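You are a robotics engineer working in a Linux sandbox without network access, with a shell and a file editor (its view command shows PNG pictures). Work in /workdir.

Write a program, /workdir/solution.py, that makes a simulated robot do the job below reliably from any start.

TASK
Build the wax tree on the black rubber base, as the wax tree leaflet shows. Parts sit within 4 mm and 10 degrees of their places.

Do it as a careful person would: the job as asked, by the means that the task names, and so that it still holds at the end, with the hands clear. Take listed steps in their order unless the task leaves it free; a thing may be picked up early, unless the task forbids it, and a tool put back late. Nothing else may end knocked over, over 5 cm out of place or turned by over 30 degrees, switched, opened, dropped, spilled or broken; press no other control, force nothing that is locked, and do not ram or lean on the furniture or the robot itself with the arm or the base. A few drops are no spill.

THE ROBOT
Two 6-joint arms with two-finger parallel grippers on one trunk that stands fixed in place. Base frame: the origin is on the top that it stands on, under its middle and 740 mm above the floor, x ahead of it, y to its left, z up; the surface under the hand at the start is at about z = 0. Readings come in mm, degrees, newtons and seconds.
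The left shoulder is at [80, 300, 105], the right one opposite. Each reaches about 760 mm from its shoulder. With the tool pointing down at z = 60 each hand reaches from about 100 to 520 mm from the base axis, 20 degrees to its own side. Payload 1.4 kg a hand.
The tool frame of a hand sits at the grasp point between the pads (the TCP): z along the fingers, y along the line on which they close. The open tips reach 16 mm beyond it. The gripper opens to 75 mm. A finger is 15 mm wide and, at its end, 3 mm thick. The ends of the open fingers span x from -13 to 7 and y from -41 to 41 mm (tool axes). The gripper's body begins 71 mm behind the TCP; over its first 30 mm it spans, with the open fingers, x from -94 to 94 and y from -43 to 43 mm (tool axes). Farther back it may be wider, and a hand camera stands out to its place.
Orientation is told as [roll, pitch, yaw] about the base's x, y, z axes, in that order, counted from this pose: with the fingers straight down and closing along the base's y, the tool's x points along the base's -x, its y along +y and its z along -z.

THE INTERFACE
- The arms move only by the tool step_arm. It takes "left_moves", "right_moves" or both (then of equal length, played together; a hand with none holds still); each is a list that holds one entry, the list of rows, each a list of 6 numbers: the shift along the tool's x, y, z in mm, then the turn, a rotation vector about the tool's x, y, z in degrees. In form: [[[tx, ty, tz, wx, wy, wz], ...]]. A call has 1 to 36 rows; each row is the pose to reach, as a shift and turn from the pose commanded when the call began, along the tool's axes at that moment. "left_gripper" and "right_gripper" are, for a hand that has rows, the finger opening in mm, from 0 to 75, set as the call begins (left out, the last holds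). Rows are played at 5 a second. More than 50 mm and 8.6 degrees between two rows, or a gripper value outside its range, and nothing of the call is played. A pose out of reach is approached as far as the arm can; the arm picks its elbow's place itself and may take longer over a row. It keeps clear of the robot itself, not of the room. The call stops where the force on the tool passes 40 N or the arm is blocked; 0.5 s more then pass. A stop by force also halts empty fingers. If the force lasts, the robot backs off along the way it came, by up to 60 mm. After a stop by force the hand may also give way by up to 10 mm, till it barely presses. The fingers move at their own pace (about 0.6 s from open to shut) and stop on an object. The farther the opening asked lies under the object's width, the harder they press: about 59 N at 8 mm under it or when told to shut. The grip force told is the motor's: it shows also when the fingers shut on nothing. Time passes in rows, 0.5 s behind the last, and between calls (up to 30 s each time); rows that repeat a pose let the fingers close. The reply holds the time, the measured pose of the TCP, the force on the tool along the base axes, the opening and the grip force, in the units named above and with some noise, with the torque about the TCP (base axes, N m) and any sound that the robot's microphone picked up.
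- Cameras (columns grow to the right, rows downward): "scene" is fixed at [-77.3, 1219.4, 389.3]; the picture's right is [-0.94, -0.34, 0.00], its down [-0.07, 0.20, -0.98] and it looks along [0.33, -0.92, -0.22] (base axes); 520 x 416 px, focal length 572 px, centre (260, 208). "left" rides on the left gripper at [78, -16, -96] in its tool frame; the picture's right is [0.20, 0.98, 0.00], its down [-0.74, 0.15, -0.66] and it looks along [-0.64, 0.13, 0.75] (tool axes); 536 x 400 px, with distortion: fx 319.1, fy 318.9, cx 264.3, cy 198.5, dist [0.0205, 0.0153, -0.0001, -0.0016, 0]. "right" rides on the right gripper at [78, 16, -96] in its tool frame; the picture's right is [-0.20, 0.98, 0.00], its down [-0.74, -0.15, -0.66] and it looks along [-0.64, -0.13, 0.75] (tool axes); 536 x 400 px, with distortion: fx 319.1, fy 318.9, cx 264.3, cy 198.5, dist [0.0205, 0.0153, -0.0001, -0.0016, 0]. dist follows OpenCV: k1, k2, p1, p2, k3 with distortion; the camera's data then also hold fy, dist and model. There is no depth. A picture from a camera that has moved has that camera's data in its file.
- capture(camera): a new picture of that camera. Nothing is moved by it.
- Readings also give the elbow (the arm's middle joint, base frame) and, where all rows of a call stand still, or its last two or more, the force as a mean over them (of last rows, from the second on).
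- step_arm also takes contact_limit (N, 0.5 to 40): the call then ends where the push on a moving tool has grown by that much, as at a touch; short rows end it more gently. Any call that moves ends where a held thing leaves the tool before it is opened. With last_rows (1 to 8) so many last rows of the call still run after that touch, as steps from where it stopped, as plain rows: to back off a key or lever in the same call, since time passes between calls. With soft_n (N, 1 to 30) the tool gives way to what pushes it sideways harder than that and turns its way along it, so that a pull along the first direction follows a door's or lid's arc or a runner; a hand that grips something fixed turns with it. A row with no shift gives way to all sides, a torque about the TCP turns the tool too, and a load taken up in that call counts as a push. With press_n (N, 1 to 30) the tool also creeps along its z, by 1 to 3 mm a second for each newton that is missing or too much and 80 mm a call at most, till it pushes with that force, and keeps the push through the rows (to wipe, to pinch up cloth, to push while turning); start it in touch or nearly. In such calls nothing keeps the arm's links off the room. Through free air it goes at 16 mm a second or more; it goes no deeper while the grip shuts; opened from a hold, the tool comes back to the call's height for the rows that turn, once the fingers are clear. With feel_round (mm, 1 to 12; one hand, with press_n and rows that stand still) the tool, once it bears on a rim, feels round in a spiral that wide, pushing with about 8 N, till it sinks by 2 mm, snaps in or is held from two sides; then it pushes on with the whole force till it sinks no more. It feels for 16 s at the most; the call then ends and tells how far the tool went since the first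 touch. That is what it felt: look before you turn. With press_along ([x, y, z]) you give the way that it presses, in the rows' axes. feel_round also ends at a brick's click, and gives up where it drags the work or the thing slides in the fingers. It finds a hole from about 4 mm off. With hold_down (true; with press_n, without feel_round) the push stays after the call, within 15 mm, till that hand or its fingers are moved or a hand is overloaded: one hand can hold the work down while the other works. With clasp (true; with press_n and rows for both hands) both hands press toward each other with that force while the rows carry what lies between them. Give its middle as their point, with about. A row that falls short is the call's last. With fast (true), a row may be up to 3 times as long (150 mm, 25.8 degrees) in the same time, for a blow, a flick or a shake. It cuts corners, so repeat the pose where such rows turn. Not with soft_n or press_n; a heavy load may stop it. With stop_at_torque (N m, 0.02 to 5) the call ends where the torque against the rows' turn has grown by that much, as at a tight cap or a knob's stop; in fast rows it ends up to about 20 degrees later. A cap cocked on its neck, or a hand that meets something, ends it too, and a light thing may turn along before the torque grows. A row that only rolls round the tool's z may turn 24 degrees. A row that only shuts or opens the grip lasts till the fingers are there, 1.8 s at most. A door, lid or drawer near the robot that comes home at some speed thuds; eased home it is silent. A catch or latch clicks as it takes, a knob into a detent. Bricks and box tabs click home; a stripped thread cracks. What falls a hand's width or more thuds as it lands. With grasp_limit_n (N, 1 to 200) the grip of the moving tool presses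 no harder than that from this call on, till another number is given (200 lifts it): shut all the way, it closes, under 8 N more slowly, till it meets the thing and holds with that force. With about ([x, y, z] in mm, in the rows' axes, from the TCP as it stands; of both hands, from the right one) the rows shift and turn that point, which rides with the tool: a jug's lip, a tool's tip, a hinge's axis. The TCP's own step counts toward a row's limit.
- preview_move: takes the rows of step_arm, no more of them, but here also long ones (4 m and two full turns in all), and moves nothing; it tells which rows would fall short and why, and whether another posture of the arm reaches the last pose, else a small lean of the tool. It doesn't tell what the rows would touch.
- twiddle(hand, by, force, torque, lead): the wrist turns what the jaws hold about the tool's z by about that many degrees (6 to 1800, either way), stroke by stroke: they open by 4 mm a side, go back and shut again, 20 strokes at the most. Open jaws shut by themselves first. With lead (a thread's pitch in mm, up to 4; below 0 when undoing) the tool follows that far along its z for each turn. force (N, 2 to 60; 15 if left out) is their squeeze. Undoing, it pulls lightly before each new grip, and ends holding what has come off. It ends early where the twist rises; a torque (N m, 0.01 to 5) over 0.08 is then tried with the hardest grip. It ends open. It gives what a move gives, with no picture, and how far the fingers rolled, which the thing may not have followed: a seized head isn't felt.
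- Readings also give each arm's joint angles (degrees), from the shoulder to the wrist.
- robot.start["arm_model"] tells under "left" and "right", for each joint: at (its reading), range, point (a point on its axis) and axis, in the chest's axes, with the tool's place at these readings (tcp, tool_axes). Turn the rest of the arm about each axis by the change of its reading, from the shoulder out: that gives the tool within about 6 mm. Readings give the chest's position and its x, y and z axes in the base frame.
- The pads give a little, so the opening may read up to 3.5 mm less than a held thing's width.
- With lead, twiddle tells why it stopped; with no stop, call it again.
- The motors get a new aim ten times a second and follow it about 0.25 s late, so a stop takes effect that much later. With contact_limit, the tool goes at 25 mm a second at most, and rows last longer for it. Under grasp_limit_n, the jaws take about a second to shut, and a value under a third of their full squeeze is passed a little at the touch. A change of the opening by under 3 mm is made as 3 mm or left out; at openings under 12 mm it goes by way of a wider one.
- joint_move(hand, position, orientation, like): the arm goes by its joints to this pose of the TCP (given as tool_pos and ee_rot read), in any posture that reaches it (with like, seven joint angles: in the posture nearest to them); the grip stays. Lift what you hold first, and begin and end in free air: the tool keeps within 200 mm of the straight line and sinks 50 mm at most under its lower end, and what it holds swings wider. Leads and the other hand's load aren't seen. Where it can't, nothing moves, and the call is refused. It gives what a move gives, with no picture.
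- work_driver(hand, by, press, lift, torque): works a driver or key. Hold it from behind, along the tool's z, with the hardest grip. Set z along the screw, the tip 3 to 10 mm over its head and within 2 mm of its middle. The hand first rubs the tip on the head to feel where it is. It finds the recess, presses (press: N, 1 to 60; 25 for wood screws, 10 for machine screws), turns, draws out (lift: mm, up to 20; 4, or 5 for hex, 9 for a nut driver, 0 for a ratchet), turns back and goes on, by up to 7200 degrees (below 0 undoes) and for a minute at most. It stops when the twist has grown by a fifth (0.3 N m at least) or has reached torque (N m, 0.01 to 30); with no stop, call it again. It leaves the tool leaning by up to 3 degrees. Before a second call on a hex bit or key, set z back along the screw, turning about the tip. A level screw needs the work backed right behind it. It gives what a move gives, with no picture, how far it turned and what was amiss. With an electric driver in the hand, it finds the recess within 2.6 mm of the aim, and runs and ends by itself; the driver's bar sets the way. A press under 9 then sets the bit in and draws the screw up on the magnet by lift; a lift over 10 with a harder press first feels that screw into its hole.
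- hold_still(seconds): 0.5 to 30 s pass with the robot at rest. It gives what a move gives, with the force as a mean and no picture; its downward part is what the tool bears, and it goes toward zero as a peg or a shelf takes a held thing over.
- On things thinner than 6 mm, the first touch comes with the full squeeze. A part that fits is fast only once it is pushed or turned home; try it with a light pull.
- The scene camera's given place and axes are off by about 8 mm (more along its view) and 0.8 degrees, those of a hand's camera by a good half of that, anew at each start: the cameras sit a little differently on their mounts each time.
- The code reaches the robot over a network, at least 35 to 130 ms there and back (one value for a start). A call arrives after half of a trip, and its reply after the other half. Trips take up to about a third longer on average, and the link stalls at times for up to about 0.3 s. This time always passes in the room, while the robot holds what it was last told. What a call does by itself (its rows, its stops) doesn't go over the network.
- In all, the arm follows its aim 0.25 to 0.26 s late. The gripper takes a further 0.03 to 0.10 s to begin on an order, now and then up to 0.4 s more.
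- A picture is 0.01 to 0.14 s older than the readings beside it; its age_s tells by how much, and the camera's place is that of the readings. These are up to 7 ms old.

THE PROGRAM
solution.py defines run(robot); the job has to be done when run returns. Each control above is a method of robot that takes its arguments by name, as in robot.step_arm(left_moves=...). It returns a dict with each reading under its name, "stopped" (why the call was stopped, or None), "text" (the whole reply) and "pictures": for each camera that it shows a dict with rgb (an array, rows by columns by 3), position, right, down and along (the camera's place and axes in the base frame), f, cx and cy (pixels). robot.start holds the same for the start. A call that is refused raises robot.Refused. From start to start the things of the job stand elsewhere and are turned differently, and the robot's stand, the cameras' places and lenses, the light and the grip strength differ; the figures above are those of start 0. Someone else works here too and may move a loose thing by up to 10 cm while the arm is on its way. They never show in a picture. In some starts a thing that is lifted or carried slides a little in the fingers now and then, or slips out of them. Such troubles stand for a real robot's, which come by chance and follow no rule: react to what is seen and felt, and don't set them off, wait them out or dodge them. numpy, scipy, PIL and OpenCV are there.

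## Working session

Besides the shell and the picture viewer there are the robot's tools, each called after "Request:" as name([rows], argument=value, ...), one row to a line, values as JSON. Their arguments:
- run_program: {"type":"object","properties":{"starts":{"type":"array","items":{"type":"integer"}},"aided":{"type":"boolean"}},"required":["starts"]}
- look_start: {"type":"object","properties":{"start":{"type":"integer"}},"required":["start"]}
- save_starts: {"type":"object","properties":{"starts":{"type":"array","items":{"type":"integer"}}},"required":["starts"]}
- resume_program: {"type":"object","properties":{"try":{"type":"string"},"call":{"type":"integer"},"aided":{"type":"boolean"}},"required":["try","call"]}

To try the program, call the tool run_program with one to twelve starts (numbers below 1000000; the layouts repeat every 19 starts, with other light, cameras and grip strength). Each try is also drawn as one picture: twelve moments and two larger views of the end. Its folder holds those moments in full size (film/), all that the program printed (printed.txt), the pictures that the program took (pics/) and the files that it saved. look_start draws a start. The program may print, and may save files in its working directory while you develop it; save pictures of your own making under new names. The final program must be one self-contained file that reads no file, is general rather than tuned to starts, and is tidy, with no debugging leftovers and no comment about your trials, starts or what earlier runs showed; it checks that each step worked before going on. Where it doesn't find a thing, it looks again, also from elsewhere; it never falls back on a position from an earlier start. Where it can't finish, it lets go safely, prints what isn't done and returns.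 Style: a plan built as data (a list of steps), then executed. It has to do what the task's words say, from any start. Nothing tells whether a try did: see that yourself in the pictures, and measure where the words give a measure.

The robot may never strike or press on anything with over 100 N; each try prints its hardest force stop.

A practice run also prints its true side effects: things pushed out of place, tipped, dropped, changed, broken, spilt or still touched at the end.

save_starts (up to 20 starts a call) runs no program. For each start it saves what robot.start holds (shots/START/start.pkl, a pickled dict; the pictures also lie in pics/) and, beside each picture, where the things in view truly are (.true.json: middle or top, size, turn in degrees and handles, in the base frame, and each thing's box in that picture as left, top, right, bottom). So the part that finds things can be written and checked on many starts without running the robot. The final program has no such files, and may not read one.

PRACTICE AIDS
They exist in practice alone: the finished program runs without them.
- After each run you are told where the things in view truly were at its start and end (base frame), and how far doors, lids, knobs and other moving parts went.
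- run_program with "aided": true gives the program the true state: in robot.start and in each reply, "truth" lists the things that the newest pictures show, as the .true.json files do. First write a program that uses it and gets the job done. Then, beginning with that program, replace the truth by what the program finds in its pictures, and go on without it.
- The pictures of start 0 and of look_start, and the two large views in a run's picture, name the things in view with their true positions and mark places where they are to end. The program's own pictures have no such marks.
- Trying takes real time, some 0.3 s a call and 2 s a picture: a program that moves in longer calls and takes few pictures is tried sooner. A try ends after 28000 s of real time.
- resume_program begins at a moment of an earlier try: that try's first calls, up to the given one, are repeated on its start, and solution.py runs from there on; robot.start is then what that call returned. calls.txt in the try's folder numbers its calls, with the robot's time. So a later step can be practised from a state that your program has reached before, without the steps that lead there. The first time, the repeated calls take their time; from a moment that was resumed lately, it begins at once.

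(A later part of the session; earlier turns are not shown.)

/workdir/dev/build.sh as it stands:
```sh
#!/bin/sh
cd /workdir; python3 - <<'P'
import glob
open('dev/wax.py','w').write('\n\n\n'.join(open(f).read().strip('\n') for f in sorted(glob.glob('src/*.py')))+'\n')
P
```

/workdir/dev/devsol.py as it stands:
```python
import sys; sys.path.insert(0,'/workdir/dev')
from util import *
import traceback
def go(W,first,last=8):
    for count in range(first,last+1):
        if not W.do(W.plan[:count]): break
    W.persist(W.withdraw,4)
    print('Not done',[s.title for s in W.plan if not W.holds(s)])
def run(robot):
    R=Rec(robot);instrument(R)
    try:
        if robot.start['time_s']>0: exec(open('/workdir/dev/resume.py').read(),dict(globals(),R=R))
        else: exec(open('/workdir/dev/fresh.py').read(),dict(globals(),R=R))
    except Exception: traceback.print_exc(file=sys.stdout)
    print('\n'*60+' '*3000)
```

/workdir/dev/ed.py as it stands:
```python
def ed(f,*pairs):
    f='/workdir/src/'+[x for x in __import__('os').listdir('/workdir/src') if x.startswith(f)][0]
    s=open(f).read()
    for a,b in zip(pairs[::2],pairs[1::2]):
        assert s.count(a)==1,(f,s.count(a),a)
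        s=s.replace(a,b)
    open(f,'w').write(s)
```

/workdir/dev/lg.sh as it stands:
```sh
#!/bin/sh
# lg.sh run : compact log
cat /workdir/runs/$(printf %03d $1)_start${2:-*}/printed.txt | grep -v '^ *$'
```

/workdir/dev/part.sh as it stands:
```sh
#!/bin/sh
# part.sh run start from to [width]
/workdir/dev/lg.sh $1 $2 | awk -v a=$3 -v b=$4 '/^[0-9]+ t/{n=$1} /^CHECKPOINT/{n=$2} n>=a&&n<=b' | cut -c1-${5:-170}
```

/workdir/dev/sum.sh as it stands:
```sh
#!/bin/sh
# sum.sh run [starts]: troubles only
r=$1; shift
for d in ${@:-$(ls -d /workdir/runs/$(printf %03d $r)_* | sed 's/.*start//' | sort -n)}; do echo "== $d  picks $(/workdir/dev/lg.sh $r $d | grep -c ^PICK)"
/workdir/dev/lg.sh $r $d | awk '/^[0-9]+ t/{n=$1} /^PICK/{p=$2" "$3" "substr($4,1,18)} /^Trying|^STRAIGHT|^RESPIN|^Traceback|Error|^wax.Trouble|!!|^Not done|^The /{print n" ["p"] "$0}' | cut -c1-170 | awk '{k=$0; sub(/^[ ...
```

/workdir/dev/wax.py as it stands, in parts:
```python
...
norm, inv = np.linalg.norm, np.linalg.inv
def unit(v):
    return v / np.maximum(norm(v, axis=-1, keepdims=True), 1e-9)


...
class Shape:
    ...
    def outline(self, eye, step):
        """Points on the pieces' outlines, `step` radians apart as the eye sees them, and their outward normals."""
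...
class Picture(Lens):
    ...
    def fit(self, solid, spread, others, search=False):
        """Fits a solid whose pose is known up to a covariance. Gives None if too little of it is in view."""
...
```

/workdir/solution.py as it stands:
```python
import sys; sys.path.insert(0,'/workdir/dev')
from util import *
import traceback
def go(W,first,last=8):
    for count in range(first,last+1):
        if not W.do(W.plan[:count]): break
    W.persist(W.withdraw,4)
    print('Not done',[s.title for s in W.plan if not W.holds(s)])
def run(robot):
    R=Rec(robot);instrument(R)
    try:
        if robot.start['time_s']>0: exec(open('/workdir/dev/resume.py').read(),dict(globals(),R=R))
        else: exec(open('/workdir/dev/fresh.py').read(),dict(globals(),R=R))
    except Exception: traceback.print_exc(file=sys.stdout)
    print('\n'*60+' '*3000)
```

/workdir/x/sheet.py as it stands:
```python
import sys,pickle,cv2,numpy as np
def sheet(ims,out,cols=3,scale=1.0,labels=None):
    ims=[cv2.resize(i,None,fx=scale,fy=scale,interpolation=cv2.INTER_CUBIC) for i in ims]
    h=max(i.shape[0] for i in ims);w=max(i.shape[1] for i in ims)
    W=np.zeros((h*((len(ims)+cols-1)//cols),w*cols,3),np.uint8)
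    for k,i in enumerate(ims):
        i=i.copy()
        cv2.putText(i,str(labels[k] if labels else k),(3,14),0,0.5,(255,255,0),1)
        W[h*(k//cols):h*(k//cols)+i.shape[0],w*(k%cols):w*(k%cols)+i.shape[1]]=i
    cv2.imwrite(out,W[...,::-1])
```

View /workdir/v/a.png

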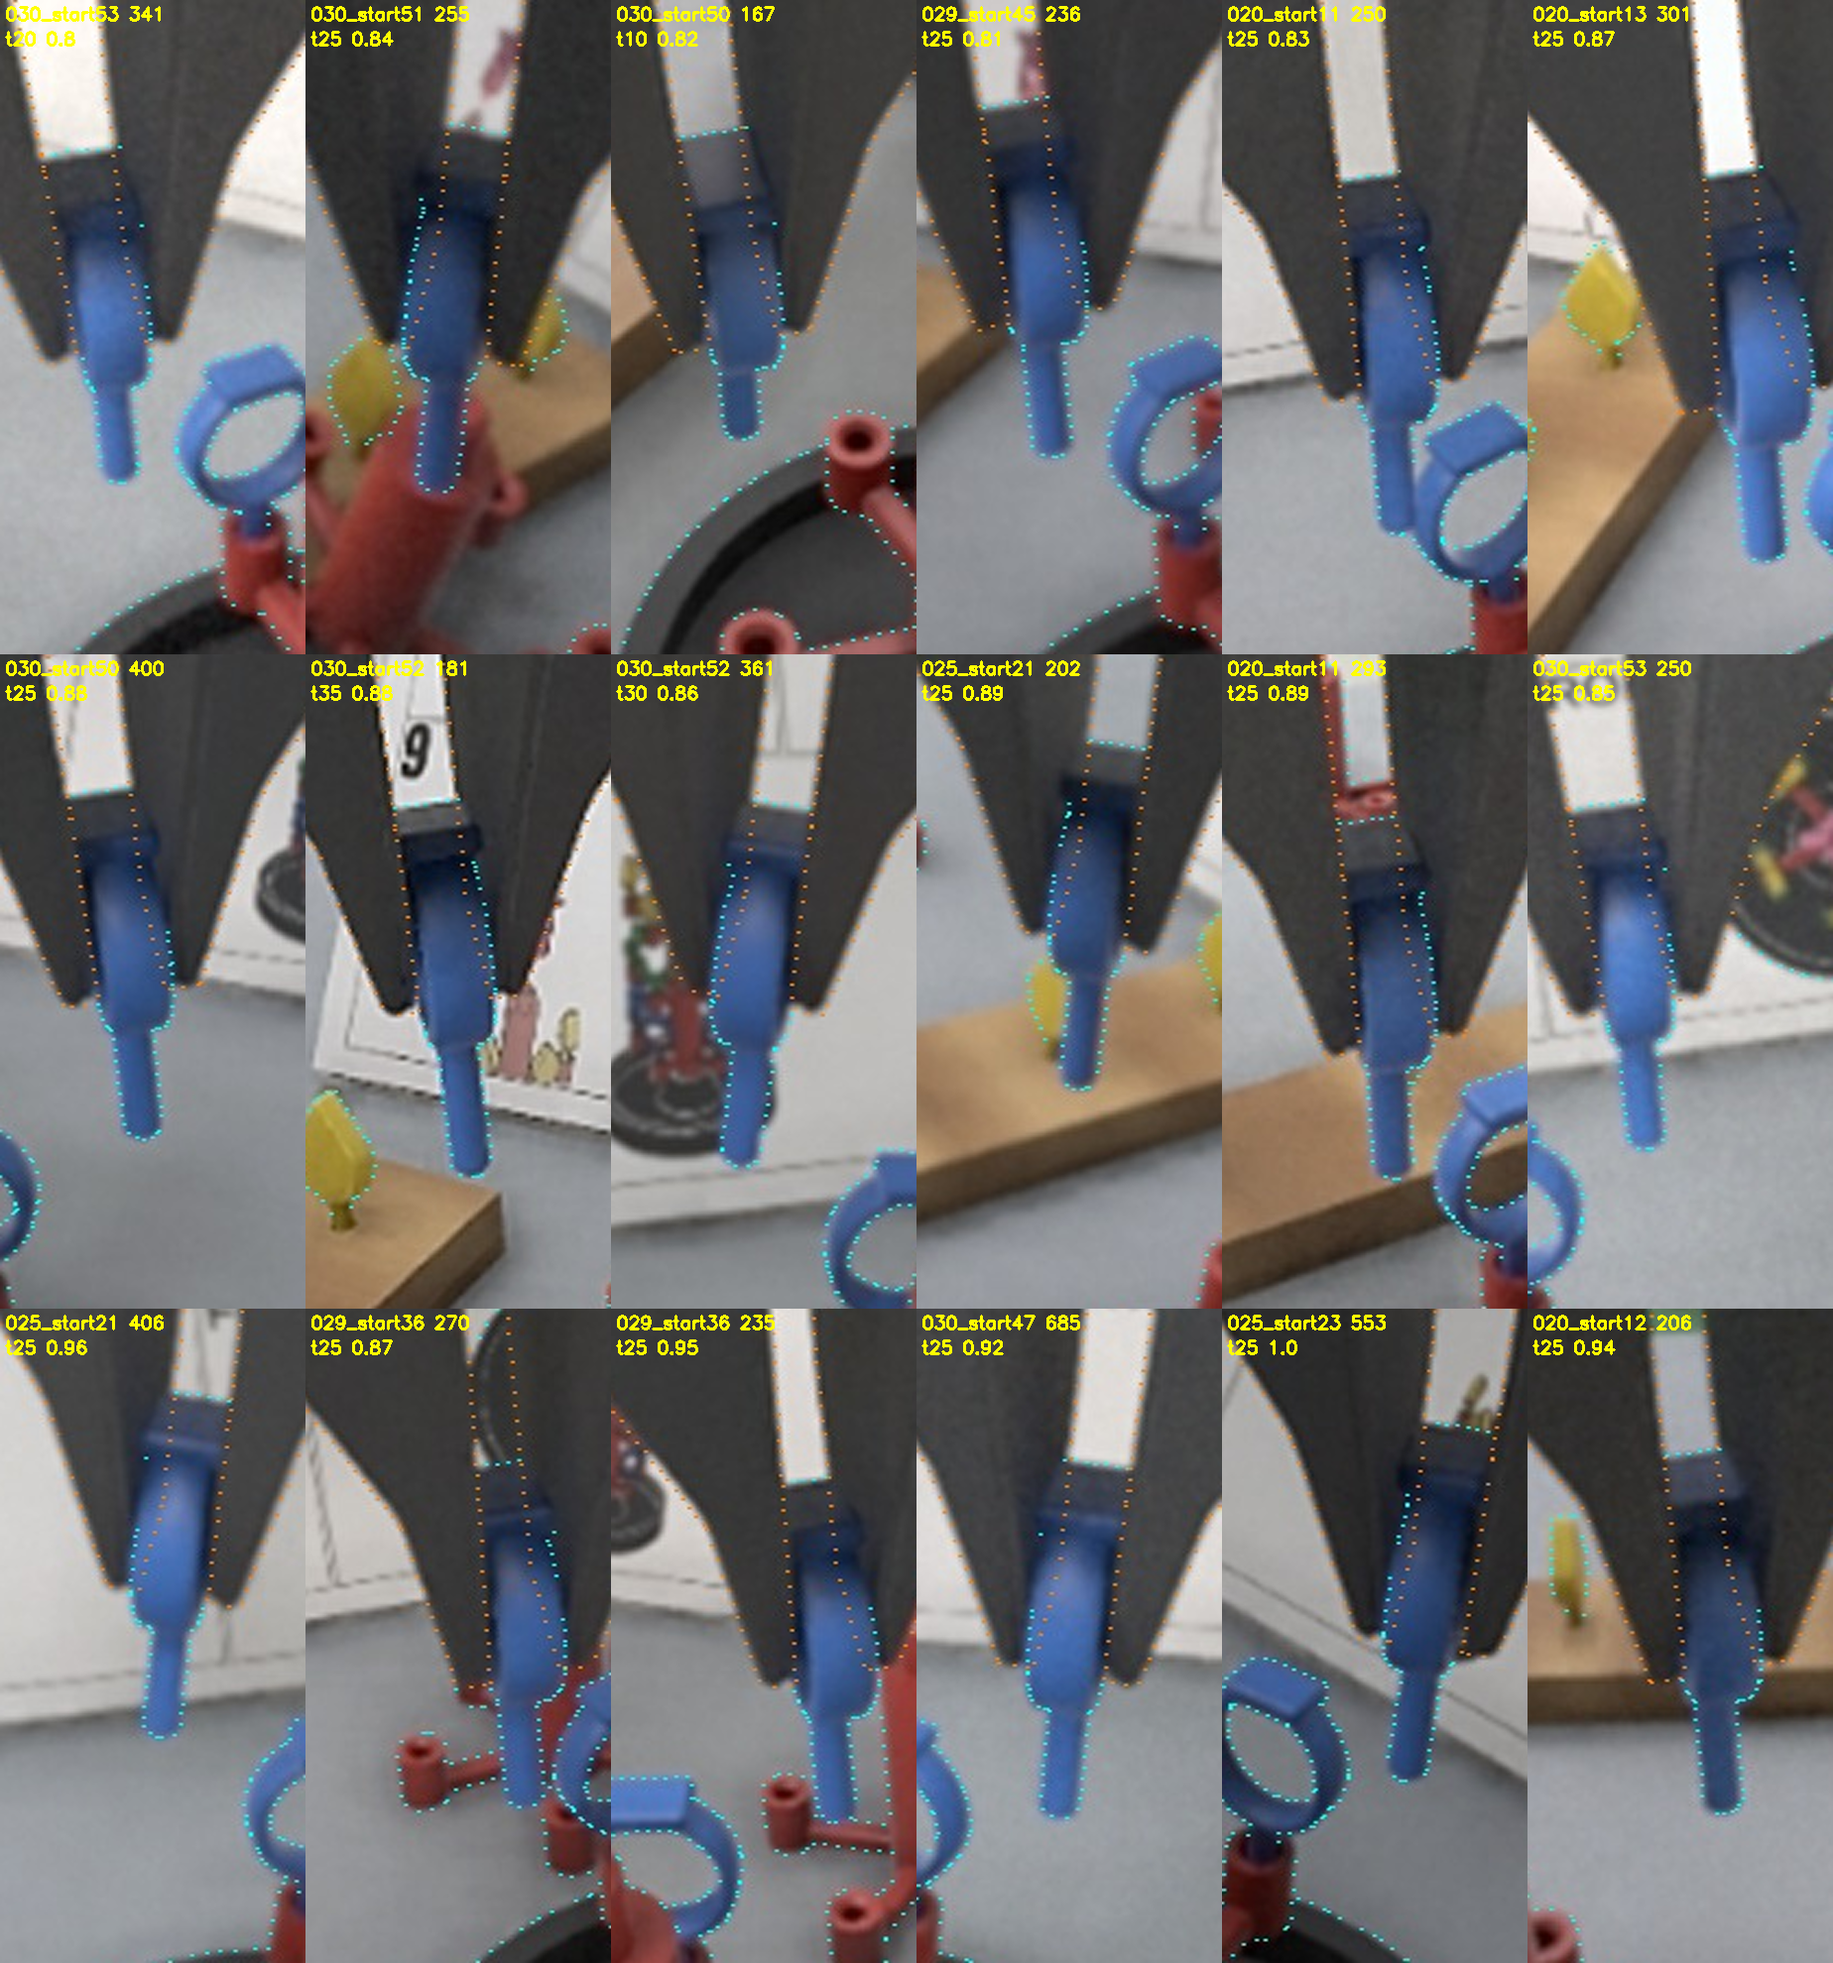

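```bash
cd /workdir; grep -n 'outline(' src/*.py dev/util.py; cat > dev/e41.py <<'E'
from ed import ed
ed('b_', '''    def outline(self, eye, step):
        """Points on the pieces' outlines, `step` radians apart as the eye sees them, and their outward normals."""
        a, b = self.points[self.ends[:, 0]], self.points[self.ends[:, 1]]
        on = (self.sides * (a - eye)[:, None]).sum(2).prod(1) < 0
''', '''    def outline(self, eye, step, grazing):
        """Points on the pieces' outlines, `step` radians apart as the eye sees them, and their outward normals.
        A flat top is left out if it is seen at less than the grazing angle."""
        a, b = self.points[self.ends[:, 0]], self.points[self.ends[:, 1]]
        facing = (self.sides * unit(eye - a)[:, None]).sum(2)
        on = (facing.prod(1) < 0) & ~((self.sides[..., 2] > 0.9999) & (facing > 0) & (facing < grazing)).any(1)
''')
ed('e_', '''        points, normals = shape.outline(inv(pose)[:3, 3], (2 + shape.radius / 50) / self.focal[0])
''', '''        grazing = 0.4 * (colour == 'blue')  # from low down, the top of a ring looks grey
        points, normals = shape.outline(inv(pose)[:3, 3], (2 + shape.radius / 50) / self.focal[0], grazing)
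''')
ed('g_', '''second.count > 0.7 * fit.count:''', '''second.count > (0.5 if watched else 0.7) * fit.count:''')
E
cd dev && python e41.py && cd .. && sh dev/build.sh
```

```text
src/b_shapes.py:39:    def outline(self, eye, step):
src/e_picture.py:77:        points, normals = shape.outline(inv(pose)[:3, 3], (2 + shape.radius / 50) / self.focal[0])
```

```bash
cd /workdir; grep -n 'grazing' dev/wax.py; grep -n 'jolts' dev/wax.py; grep -n 'if watched else' dev/wax.py; cat dev/resume.py; ls runs | tail -3; ls runs/038_start51 | grep -v '^o_' | head -40
```

```text
157:    def outline(self, eye, step, grazing):
159:        A flat top is left out if it is seen at less than the grazing angle."""
162:        on = (facing.prod(1) < 0) & ~((self.sides[..., 2] > 0.9999) & (facing > 0) & (facing < grazing)).any(1)
624:        grazing = 0.4 * (colour == 'blue')  # from low down, the top of a ring looks grey
625:        points, normals = shape.outline(inv(pose)[:3, 3], (2 + shape.radius / 50) / self.focal[0], grazing)
1114:        jolts = {each: self.jolt(each) for each in movable} or ({thing: 30 * doubt} if watched and plain else {})
1116:            wide = 3 * spread + sum(rates[:, each.rows] @ jolt @ rates[:, each.rows].T for each, jolt in jolts.items())
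1130:            if anchored and not jolts:
1132:            for each, jolt in jolts.items():
1118:            if second and second.share > max(0.5 + fit.share / 2, 0.78) and second.count > (0.5 if watched else 0.7) * fit.count:
W,_=load('/workdir/runs/038_start51/ck_395.pkl',R); go(W,3,3)
037_start47
038_start51
039_start51
calls.txt
ck_1042.pkl
ck_146.pkl
ck_222.pkl
ck_272.pkl
ck_314.pkl
ck_359.pkl
ck_395.pkl
ck_536.pkl
ck_593.pkl
ck_650.pkl
ck_671.pkl
ck_725.pkl
ck_778.pkl
ck_825.pkl
ck_876.pkl
ck_917.pkl
ck_96.pkl
ck_961.pkl
ck_988.pkl
film
film.png
looks.pkl
moves.pkl
pics
printed.txt
solution.py
```

Request:
resume_program(try="038_start51", call=395, aided=true)

```text
start 51: the program ran to its end; ended at 556 s after 118 calls; force stops 0; side effects: none; picture: runs/040_start51/film.png
truly, at the start (base frame, mm): rubber sprue base middle [349.0, 88.0, 13.0], turned -100.0 degrees; wax sprue button middle [191.0, -34.0, 21.0], turned -41.0 degrees; wax runner wheel middle [140.0, 201.0, 29.0], turned -47.0 degrees; wax ring pattern middle [136.0, -158.0, 24.0], turned -87.0 degrees; wax ring pattern middle [182.0, -155.0, 24.0], turned -87.0 degrees; wax runner wheel middle [232.0, 328.0, 29.0], turned 63.0 degrees; wax crescent pattern middle [133.0, -108.0, 20.0], turned -87.0 degrees; wax crescent pattern middle [179.0, -105.0, 20.0], turned -87.0 degrees; wax crescent pattern middle [225.0, -103.0, 20.0], turned -87.0 degrees; wax crescent pattern middle [271.0, -101.0, 20.0], turned -87.0 degrees; wax crescent pattern middle [317.0, -98.0, 20.0], turned -87.0 degrees; wax runner wheel middle [384.0, 316.0, 29.0], turned 95.0 degrees; wax drop pattern middle [258.0, 197.0, 24.0], turned -87.0 degrees; wax drop pattern middle [304.0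, 199.0, 24.0], turned -87.0 degrees; wax drop pattern middle [350.0, 201.0, 24.0], turned -87.0 degrees; wax drop pattern middle [395.0, 203.0, 24.0], turned -87.0 degrees
truly, at the end (base frame, mm): rubber sprue base middle [349.0, 88.0, 13.0], turned -100.0 degrees; wax sprue button middle [349.0, 88.0, 29.0], turned -1.0 degrees; wax runner wheel middle [140.0, 201.0, 29.0], turned -47.0 degrees; wax ring pattern middle [367.0, 113.0, 60.0], turned -34.0 degrees; wax ring pattern middle [320.0, 78.0, 60.0], turned -72.0 degrees; wax ring pattern middle [330.0, 112.0, 60.0], turned -143.0 degrees; wax ring pattern middle [379.0, 79.0, 60.0], turned -107.0 degrees; wax ring pattern middle [349.0, 57.0, 60.0], turned -174.0 degrees; wax runner wheel middle [232.0, 328.0, 29.0], turned 63.0 degrees; wax crescent pattern middle [134.0, -109.0, 20.0], turned -87.0 degrees; wax crescent pattern middle [179.0, -106.0, 20.0], turned -87.0 degrees; wax crescent pattern middle [225.0, -103.0, 20.0], turned -87.0 degrees; wax crescent pattern middle [271.0, -101.0, 20.0], turned -87.0 degrees; wax crescent pattern middle [317.0, -98.0, 20.0], turned -87.0 degrees; wax runner wheel middle [352.0, 87.0, 67.0], turned 73.0 degrees; wax drop pattern middle [258.0, 197.0, 24.0], turned -87.0 degrees
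```

```bash
cd /workdir; sh dev/sum.sh 40 | grep -v -E 'joints allow|stops so far'; sh dev/part.sh 40 51 395 520 170 | grep -v -E 'nudge|error|glide' | head -120
```

```text
== 51  picks 3
410 [395 left ring(346.8,52.7,39] RESPIN 414 ring [-5.76  2.77  0.36]
443 [395 left ring(346.8,52.7,39] STRAIGHTEN 443 ring [ 0.38 -0.07  7.66 12.88]
484 [443 left ring(375.6,75.6,41] STRAIGHTENED 484 ring [ 0.47 -0.33  0.59  0.44]
484 [443 left ring(375.6,75.6,41] STRAIGHTEN 484 ring [ 0.42 -0.41  0.39 -9.06]
510 [484 right ring(317.4,74.7,40] STRAIGHTENED 510 ring [ 0.38 -0.49  0.61 -1.36]
510 [484 right ring(317.4,74.7,40] Not done ['set the second wheel on the first', 'set the crescents into the second wheel', 'set the third wheel on the second', 'set the
TREE bu +0/0 | wh -2/0 | ri +0/0 +1/1 -0/1 -1/1 +5/0
CHECKPOINT 395
TREE bu -0/0 | wh -2/0 | ri +4/6 -1/6 -1/4 +0/8 +2/14(b0.6 h-2.0)
PICK 395 left ring(346.8,52.7,39.2 y4 l13.8 e13 m0) width 6 tilt 45
   !! 396 ["right joints allow a turn about the tool's z of: [100.0, -100.0]"]
   !! 398 ["left joints allow a turn about the tool's z of: [110.0, -130.0]"]
400 t433.2 look l wh0.98/106/1 ri1.00/39/3 ri0.90/58/4 ri0.95/63/17 ri0.91/85/1 ri0.86/80/1 st0.97/30/2 le1.00/82/3 dr0.93/28/1 dr0.96/26/2
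402 t435.2 look l wh0.95/180/2 ba1.00/45/1 ri0.99/147/5 ri0.89/64/5 ri0.88/69/6 ri0.97/80/1 ri0.84/81/1 st0.97/62/1 le1.00/85/1 dr0.97/31/2 dr0.97/29/2
404 t437.1 look l wh0.99/179/1 ba0.90/73/1 ri0.99/152/5 ri0.93/61/4 ri0.99/70/5 ri1.00/20/2 ri0.92/62/7 st0.99/85/0 le1.00/66/0 dr1.00/34/1
406 t438.3 look l wh0.97/178/1 ba0.91/80/1 ri0.99/150/2 ri0.92/66/4 ri0.99/75/3 ri0.89/56/7 st0.99/87/0 le1.00/63/0 dr0.97/35/0
408 t439.6 look l wh0.98/179/1 ba0.86/80/0 ri0.99/145/3 ri0.96/69/5 ri0.99/87/7 ri0.90/58/5 st0.98/88/1 le1.00/65/0 dr1.00/34/1
      grip (0,) 7.6 40.1
410 t441.9 look l wh0.97/195/0 ba0.90/79/1 ri0.99/146/9 ri*1.00/33/2 1.00/71/63 ri1.00/71/7 ri0.74/23/7 1.00/39/681 1.00/39/51 ri1.00/39/14 st0.98/88/0 le1.00/86/1 dr0.97
      grip (0,) 7.6 40.3
RESPIN 414 ring [-5.76  2.77  0.36]
414 t447.9 look l wh0.90/113/8 ri*1.00/55/6 0.97/73/981 0.97/73/62 ri0.97/73/17 riri0.98/58/8 0.84/81/27 ri0.84/81/3 ri0.96/54/4 st0.88/17/12 le1.00/82/6 dr1.00/30/10 dr0
in hand [ 0.15  0.33 -0.65  1.72 -5.12  1.51]
417 t449.8 look l wh0.95/124/5 ri*1.00/53/1 ri0.97/73/4 ri0.95/81/4 ri0.98/83/7 ri0.85/56/6 st0.96/23/6 le1.00/81/4 dr1.00/29/6 dr0.93/28/2
      in seat [-0.38 -0.88 55.52 -0.07 -0.78 -0.19] sd [0.51 0.18 0.24] on [346.14  84.22  37.86   0.23   0.7  110.26]
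420 t456.4 look l wh0.97/128/5 ri*1.00/56/1 ri0.99/76/2 ri0.96/74/3 ri0.93/77/4 ri0.90/62/3 st0.96/23/3 le1.00/81/1 dr0.97/30/2 dr0.93/28/1
      in seat [-0.22 -0.81 55.5  -0.05 -0.95 -0.14] sd [0.48 0.16 0.22] on [346.17  84.18  37.87   0.23   0.67 110.17]
421 t456.4 look r st1.00/33/0 ba0.77/35/5 wh0.87/75/11 le1.00/70/0 ri*0.82/44/10 ri1.00/25/3 ri1.00/29/10 ri0.96/23/9 ri0.89/31/12 dr0.94/17/1 dr1.00/19/1
      in seat [-1.61 -1.06 56.02 -0.13 -0.63 -0.02] sd [0.2  0.14 0.13] on [346.21  84.16  37.83   0.17   0.62 110.16]
423 t458.7 look l wh0.92/196/1 ba0.95/61/10 ri0.95/139/2 ri*0.98/52/1 ri0.97/70/4 ri0.92/52/3 ri0.92/53/4 st0.97/77/9 le1.00/84/2 dr1.00/34/2
      in seat [-1.33 -0.84 13.31 -0.83 -0.19  0.19] sd [0.2  0.09 0.13] on [346.11  84.02  37.88   0.19   0.6  110.1 ]
424 t458.7 look r st1.00/30/1 wh0.85/56/6 le1.00/70/0 ri*0.93/27/5 ri1.00/27/2 ri0.96/28/3 ri0.92/27/2 ri0.83/28/7 dr1.00/17/0 dr1.00/19/1
      in seat [-1.64 -0.9  13.44 -0.85  0.02  0.22] sd [0.17 0.08 0.12] on [346.13  84.1   37.86   0.16   0.6  110.08]
426 t460.8 look l wh0.96/197/2 ba0.98/54/5 ri0.98/138/1 ri*1.00/57/4 ri1.00/68/1 ri0.88/60/3 ri0.98/51/7 st1.00/72/6 le1.00/84/2 dr0.97/33/2
      in seat [ 0.22 -0.81 13.69 -1.43 -0.63  1.94] sd [0.19 0.08 0.12] on [346.15  84.05  37.89   0.18   0.59 110.03]
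427 t460.8 look r st1.00/30/1 wh0.81/56/7 le1.00/70/0 ri*0.96/28/6 ri0.96/26/1 ri1.00/28/4 ri0.92/27/2 ri0.85/32/6 dr1.00/17/0 dr0.95/19/0
      in seat [ 0.29 -0.81 13.64 -1.45 -0.44  1.96] sd [0.16 0.07 0.11] on [346.16  84.08  37.87   0.14   0.58 110.  ]
429 t462.2 look l wh0.94/193/3 ba0.97/59/3 ri0.99/134/1 ri*1.00/54/2 ri0.98/65/2 ri0.84/51/2 ri0.98/48/3 st0.96/75/3 le1.00/84/1 dr1.00/34/1
      in seat [ 0.17 -0.55 11.73 -1.22 -0.22  1.94] sd [0.19 0.07 0.11] on [346.14  84.04  37.89   0.16   0.57 109.97]
430 t462.2 look r st1.00/30/0 wh0.85/56/6 le1.00/70/0 ri*0.97/30/6 ri0.96/25/2 ri1.00/28/2 ri0.96/27/2 ri0.92/32/4 dr1.00/17/0 dr1.00/19/1
      in seat [ 0.12 -0.57 11.73 -1.23 -0.08  1.95] sd [0.15 0.07 0.1 ] on [346.16  84.04  37.89   0.14   0.57 109.95]
432 t463.7 look l wh0.91/192/3 ba0.95/60/2 ri0.98/140/1 ri*1.00/52/2 ri0.99/73/2 ri0.83/52/3 ri1.00/51/2 st0.96/76/1 le1.00/84/1 dr1.00/34/1
      in seat [ 0.12 -0.42 11.74 -1.13 -0.09  1.86] sd [0.18 0.07 0.11] on [346.14  84.02  37.9    0.17   0.56 109.93]
433 t463.7 look r st1.00/30/1 wh0.89/54/5 le1.00/70/0 ri*1.00/29/4 ri0.96/25/1 ri0.96/28/2 ri0.96/27/2 ri0.81/30/6 dr0.94/17/0 dr1.00/19/1
      in seat [ 0.09 -0.43 11.74 -1.13  0.    1.86] sd [0.14 0.07 0.1 ] on [346.15  84.01  37.9    0.14   0.56 109.91]
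      SINK 6.9 [-0.01  1.2  -0.01 -0.01 -0.01 -0.08] F [-0.5  0.7  0.2]
435 t465.8 look l wh0.90/186/1 ba0.91/65/1 0.97/125/90 ri0.97/125/15 ri*0.95/40/3 ri0.97/69/2 ri0.76/38/3 ri1.00/38/5 st0.99/87/1 le1.00/84/1 dr0.97/34/1
      in seat [-0.39  0.38  4.53 -0.11  1.31  2.47] sd [0.49 0.15 0.18] on [346.04  84.04  37.9    0.27   0.65 109.26]
436 t465.8 look r st1.00/30/0 wh0.84/51/3 le1.00/70/0 ri*1.00/21/4 ri0.92/26/4 ri0.96/29/5 ri0.96/27/2 ri0.86/15/3 dr1.00/17/0 dr1.00/19/1
      in seat [-0.42  0.37  4.4  -0.18  1.84  2.5 ] sd [0.21 0.12 0.17] on [346.13  84.03  37.84   0.12   0.49 109.25]
      grip (np.float64(10.899999999999999),) 10.6 0.1
      grip (np.float64(19.6),) 19.8 0.1
439 t468.4 look l wh0.90/170/0 ba0.89/64/1 ri0.99/120/4 ri0.87/70/7 ri0.96/69/2 0.85/28/589 0.85/28/61 ri0.85/28/21 ri1.00/41/2 st0.99/87/3 le1.00/77/1 dr1.00/34/1
      in seat [-0.23 -0.43 -0.33  0.12 -0.18  5.04] sd [0.39 0.13 0.39] on [345.98  83.93  37.88   0.31   0.41 109.22]
440 t468.4 look r st1.00/30/1 wh0.94/57/3 le1.00/70/0 ri1.00/30/1 ri1.00/30/4 ri1.00/34/4 ri0.89/40/2 dr1.00/17/0 dr1.00/19/1
      in seat [-0.15 -0.44 -0.48  0.05  0.3   5.02] sd [0.25 0.12 0.15] on [346.12  83.96  37.82   0.23   0.33 109.21]
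442 t471.1 look l wh0.95/123/1 ri1.00/91/3 ri1.00/62/2 ri0.92/60/3 ri0.97/87/7 ri0.77/57/7 st1.00/21/2 le1.00/82/1 dr0.97/29/1 dr0.93/28/1
      in seat [-0.27 -0.52 -0.59 -0.08  0.71  5.04] sd [0.24 0.11 0.18] on [346.15  84.22  37.9    0.13   0.38 109.3 ]
443 t471.1 look r st1.00/30/1 ba0.86/35/20 wh0.85/72/4 le1.00/70/0 ri0.96/50/2 ri1.00/33/1 ri0.87/31/3 ri0.94/36/3 ri0.95/21/2 dr1.00/17/0 dr1.00/19/1
      in seat [-0.23 -0.51 -0.49 -0.03  0.34  5.04] sd [0.2  0.11 0.13] on [346.05  84.21  38.     0.1    0.42 109.27]
CHECKPOINT 443
TREE bu -0/0 | wh +2/0 | ri +13/8 +0/7 -0/1 -9/0 +5/0
STRAIGHTEN 443 ring [ 0.38 -0.07  7.66 12.88]
PICK 443 left ring(375.6,75.6,41.2 y86 l7.6 e16 m0) width 6 tilt 35
448 t485.4 look l wh1.00/51/1 ri0.98/53/4 ri0.96/53/5 ri0.98/59/5 le1.00/82/2 st1.00/60/2 cr0.94/31/4 cr1.00/25/1 cr0.89/27/1 cr0.96/24/1 cr0.97/30/2
      in seat [ 0.25  0.37 -0.11  5.69 -5.23 13.42] sd [0.18 0.12 0.1 ] on [346.08  84.24  37.97   0.09   0.37 109.28]
450 t487.4 look l wh0.95/118/4 0.98/121/42 ri0.98/121/6 ri1.00/32/1 ri0.99/69/4 ri0.96/83/2 ri0.95/55/5 le1.00/87/1 st0.98/43/1 cr1.00/31/2 cr0.96/27/1 cr0.96/24/2 cr0.97
      in seat [ 0.23  0.43 -0.05  5.8  -5.27 13.42] sd [0.17 0.09 0.09] on [346.14  84.37  37.92   0.12   0.24 109.25]
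452 t489.2 look l wh0.85/184/4 ri0.99/153/2 ri1.00/68/4 ri1.00/60/3 ri0.99/70/2 ri0.91/44/3 le1.00/89/1 st1.00/30/1 cr1.00/17/1 cr1.00/32/2 cr1.00/26/0 cr0.97/30/1
      in seat [ 0.28  0.45 -0.06  5.87 -5.32 13.4 ] sd [0.16 0.08 0.08] on [346.15  84.41  37.9    0.13   0.14 109.21]
453 t489.2 look l wh0.88/186/4 ri1.00/153/1 ri1.00/71/3 ri0.98/62/2 ri0.99/70/2 ri0.93/45/4 le1.00/89/1 st0.97/30/1 cr0.94/18/0 cr1.00/30/0 cr1.00/26/0 cr0.97/30/0
      in seat [ 0.32  0.47 -0.06  5.94 -5.37 13.4 ] sd [0.16 0.07 0.08] on [346.14  84.43  37.9    0.15   0.06 109.18]
455 t491.3 look l wh0.90/199/3 ba0.88/59/1 ri0.97/146/2 ri0.98/63/2 ri1.00/52/2 ri0.97/71/2 ri1.00/31/4 le1.00/69/1 st1.00/19/1 cr0.91/22/2 cr1.00/23/0 cr0.97/31/0 cr0.88
      in seat [ 0.35  0.47 -0.09  5.98 -5.4  13.39] sd [0.16 0.07 0.07] on [346.14  84.45  37.91   0.15  -0.   109.16]
457 t493.1 look l wh0.92/183/2 ba0.84/64/2 ri0.98/125/5 ri0.98/57/3 ri0.92/54/18 ri1.00/63/2 le1.00/54/2 st1.00/19/0 cr0.94/17/2 cr1.00/30/3 cr0.86/30/1
      in seat [ 0.37  0.51 -0.09  5.91 -5.4  13.38] sd [0.15 0.06 0.07] on [346.15  84.43  37.89   0.14  -0.06 109.16]
459 t494.9 look l wh0.88/198/1 ba0.77/62/1 0.89/157/1900 0.89/157/113 ri0.89/157/32 ri0.96/53/1 0.99/71/1188 0.99/71/90 ri0.99/71/26 ri0.91/76/1 le1.00/49/1 st0.97/31/1 c
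      in seat [ 0.56 -0.45 -0.74 -3.84  2.73  4.62] sd [0.61 0.13 0.48] on [346.16  84.44  37.89   0.14  -0.08 109.14]
461 t496.8 look l wh0.90/198/2 ba0.78/64/1 ri0.92/147/1 ri0.97/60/1 ri0.99/74/2 ri0.98/84/0 le1.00/39/0 st0.95/40/1 cr0.95/20/2 cr0.96/28/1 cr0.82/30/1
      in seat [ 0.32 -0.45 -0.68 -3.91  3.65  4.41] sd [0.52 0.09 0.39] on [346.17  84.45  37.89   0.13  -0.12 109.12]
463 t498.1 look l wh0.92/190/1 ba0.80/64/0 ri0.92/145/0 ri0.98/60/2 ri0.96/78/2 ri0.99/85/0 le1.00/39/1 st0.97/40/0 cr0.95/20/2 cr0.93/28/2 cr0.86/30/1
      in seat [ 0.08 -0.46 -0.74 -3.91  3.74  4.29] sd [0.47 0.07 0.33] on [346.17  84.45  37.9    0.13  -0.14 109.12]
465 t499.3 look l wh0.93/198/1 ba0.81/64/1 ri0.91/160/1 ri0.98/61/1 ri0.99/91/2 ri0.99/87/0 le1.00/39/1 st0.95/40/1 cr0.90/20/3 cr0.89/28/1 cr0.82/30/1
      in seat [-0.09 -0.46 -0.79 -3.88  3.83  4.21] sd [0.44 0.06 0.3 ] on [346.18  84.46  37.9    0.12  -0.16 109.11]
467 t500.6 look l wh0.91/201/1 ba0.80/61/1 ri0.90/152/0 ri1.00/65/2 ri0.99/87/3 ri0.97/87/0 le1.00/39/0 st1.00/38/0 cr0.95/20/2 cr0.96/28/1 cr0.81/28/1
      in seat [-0.22 -0.44 -0.76 -3.87  4.08  4.15] sd [0.41 0.06 0.28] on [346.19  84.47  37.9    0.12  -0.18 109.11]
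469 t501.8 look l wh0.91/199/1 ba0.81/62/1 ri0.89/152/0 ri0.98/65/2 ri0.99/88/0 ri1.00/86/0 le1.00/39/0 st0.97/39/0 cr0.95/21/3 cr0.96/28/0 cr0.81/28/1
      in seat [-0.23 -0.43 -0.76 -3.85  4.12  4.13] sd [0.38 0.05 0.26] on [346.19  84.48  37.91   0.12  -0.19 109.11]
471 t503.1 look l wh0.89/199/1 ba0.79/62/1 ri0.92/153/0 ri1.00/64/1 ri1.00/88/2 ri0.97/87/0 le1.00/39/0 st1.00/39/0 cr0.90/20/2 cr0.96/28/1 cr0.85/28/1
      in seat [-0.33 -0.43 -0.8  -3.83  4.13  4.13] sd [0.36 0.05 0.25] on [346.2   84.48  37.91   0.12  -0.2  109.1 ]
473 t504.3 look l wh0.90/200/1 ba0.79/62/1 ri0.91/149/0 ri0.97/63/2 ri0.94/91/1 ri0.99/86/0 le1.00/39/0 st1.00/39/1 cr0.95/21/2 cr0.96/28/1 cr0.78/28/2
      in seat [-0.37 -0.43 -0.81 -3.83  4.15  4.11] sd [0.35 0.04 0.23] on [346.2   84.48  37.91   0.11  -0.2  109.1 ]
475 t505.6 look l wh0.93/196/1 ba0.80/64/0 ri0.91/145/0 ri0.98/61/1 ri0.95/90/1 ri0.99/87/0 le1.00/39/1 st0.97/40/0 cr0.95/19/2 cr0.93/29/0 cr0.79/30/1
      in seat [-0.4  -0.43 -0.8  -3.83  4.26  4.08] sd [0.33 0.04 0.23] on [346.2   84.49  37.92   0.11  -0.21 109.09]
477 t506.8 look l wh0.92/202/0 ba0.78/65/0 ri0.89/160/1 ri1.00/62/1 ri0.96/89/1 ri1.00/90/0 le1.00/39/0 st0.95/40/0 cr0.95/19/2 cr0.97/30/1 cr0.82/30/1
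      in seat [-0.42 -0.43 -0.8  -3.84  4.33  4.05] sd [0.32 0.04 0.22] on [346.21  84.49  37.92   0.11  -0.22 109.09]
      grip (10,) 10.6 0.1
      grip (6,) 7.6 40.8
      grip (10,) 9.1 0.0
      grip (18,) 18.2 0.1
482 t512.5 look l wh0.94/196/0 ba0.81/63/1 ri0.91/148/25 ri1.00/60/2 ri0.93/73/1 ri1.00/87/1 le1.00/39/0 st0.98/42/1 cr0.90/21/3 cr0.93/30/1 cr0.82/30/1
      in seat [ 0.1  -0.39 -0.26 -0.27 -0.42 -0.03] sd [0.48 0.14 0.33] on [346.2   84.49  37.91   0.21  -0.22 108.84]
484 t515.0 look l wh0.91/118/0 ri0.93/68/16 ri0.97/35/6 ri0.92/60/4 ri0.98/95/2 ri0.92/65/4 le1.00/44/1 st0.98/66/1 cr1.00/33/1 cr0.97/31/1 cr0.96/24/2 cr0.89/27/0
      in seat [ 0.26 -0.39 -0.33 -0.44 -0.4   0.44] sd [0.42 0.12 0.32] on [346.42  84.44  37.92   0.13  -0.42 108.65]
STRAIGHTENED 484 ring [ 0.47 -0.33  0.59  0.44]
CHECKPOINT 484
TREE bu +0/0 | wh +1/0 | ri +0/1 +4/8 -0/1 -9/0 +5/0
STRAIGHTEN 484 ring [ 0.42 -0.41  0.39 -9.06]
PICK 484 right ring(317.4,74.7,40.8 y100 l0.7 e17 m0) width 6 tilt 30
488 t527.9 look r wh0.91/131/3 ba1.00/37/2 ri1.00/102/8 ri0.93/57/4 ri1.00/54/4 ri0.88/86/2 ri0.86/51/8 wh0.99/113/1 wh0.98/83/1 dr1.00/25/1 dr0.95/22/1 dr1.00/25/1 dr0.9
      in seat [ 0.05 -0.42 -0.41 -0.34 -0.06 -9.08] sd [0.07 0.05 0.04] on [346.38  84.33  37.87   0.14  -0.22 108.8 ]
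490 t529.7 look r wh0.94/169/3 ba1.00/55/2 ri0.96/127/5 ri1.00/54/3 ri0.97/61/1 ri0.90/65/1 ri0.97/41/7 wh0.99/113/1 wh1.00/73/1 dr0.96/27/2 dr1.00/25/1 dr0.96/26/1
      in seat [ 0.04 -0.41 -0.41 -0.31 -0.05 -9.09] sd [0.07 0.05 0.04] on [346.34  84.3   37.86   0.15  -0.12 108.84]
492 t531.6 look r wh0.93/166/2 ba0.89/79/1 ri0.94/137/8 ri0.97/61/1 ri1.00/64/2 ri1.00/17/1 ri0.97/38/4 wh0.97/116/1 wh1.00/47/1 dr0.96/24/2 dr1.00/29/1
      in seat [ 0.04 -0.41 -0.42 -0.3  -0.05 -9.1 ] sd [0.07 0.04 0.04] on [346.31  84.28  37.85   0.14  -0.08 108.87]
493 t531.6 look r wh0.92/169/1 ba0.91/80/1 ri0.94/136/4 ri0.97/59/0 ri0.98/64/1 ri0.97/39/3 wh0.96/114/0 wh1.00/47/1 dr0.96/24/2 dr1.00/29/1
      in seat [ 0.04 -0.41 -0.42 -0.3  -0.05 -9.11] sd [0.07 0.04 0.04] on [346.31  84.27  37.85   0.14  -0.05 108.89]
495 t533.6 look r wh0.93/174/1 ba0.92/79/1 ri0.91/137/3 ri0.97/60/2 ri0.98/63/0 ri0.98/44/4 wh0.99/110/0 wh0.92/24/0 dr1.00/29/2 dr1.00/21/1
      in seat [ 0.03 -0.4  -0.43 -0.28 -0.05 -9.12] sd [0.06 0.04 0.04] on [346.32  84.27  37.86   0.13  -0.03 108.91]
497 t535.5 look r wh0.94/178/2 ba0.94/85/1 ri0.91/142/3 ri1.00/67/2 ri0.99/72/1 ri0.96/52/4 wh0.96/112/1 wh1.00/26/0 dr0.96/26/1 dr1.00/17/1 dr1.00/29/0
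      in seat [ 0.03 -0.39 -0.43 -0.26 -0.04 -9.14] sd [0.06 0.04 0.04] on [346.31  84.26  37.86   0.13  -0.   108.93]
499 t536.7 look r wh0.96/171/2 ba0.92/84/0 ri0.95/136/3 ri0.98/83/4 ri1.00/70/1 ri0.98/51/4 wh0.96/112/1 wh1.00/25/1 dr1.00/22/1 dr1.00/18/1 dr1.00/29/1
      in seat [ 0.03 -0.39 -0.43 -0.23 -0.04 -9.15] sd [0.06 0.04 0.04] on [346.3   84.24  37.85   0.14   0.04 108.94]
501 t538.0 look r wh0.96/166/1 ba0.89/83/1 ri0.94/138/4 ri0.96/84/4 ri1.00/74/2 ri0.98/51/3 wh0.96/112/1 wh1.00/25/1 dr1.00/22/1 dr1.00/18/1 dr1.00/29/1
      in seat [ 0.03 -0.38 -0.42 -0.22 -0.02 -9.17] sd [0.06 0.04 0.04] on [346.28  84.22  37.86   0.14   0.07 108.95]
503 t539.2 look r wh0.97/169/1 ba0.89/82/1 ri0.92/137/3 ri0.98/82/3 ri1.00/65/1 ri0.96/50/2 wh0.95/112/1 wh1.00/25/1 dr1.00/22/1 dr1.00/18/0 dr1.00/29/1
      in seat [ 0.03 -0.38 -0.42 -0.2  -0.02 -9.19] sd [0.06 0.03 0.04] on [346.28  84.21  37.86   0.14   0.09 108.95]
```

```bash
cd /workdir; cat > dev/e42.py <<'E'
from ed import ed
ed('i_', "< 2.5 and tilt < 12", "< 2.5 and tilt < 18")
E
cd dev && python e42.py && cd .. && sh dev/build.sh; cat dev/fresh.py; cmp solution.py dev/devsol.py; rm -rf src_041; cp -r src src_041; df -h /workdir | tail -1
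```

```text
wax.run(R)
/dev/vda        252G   12G   71G  14% /
```

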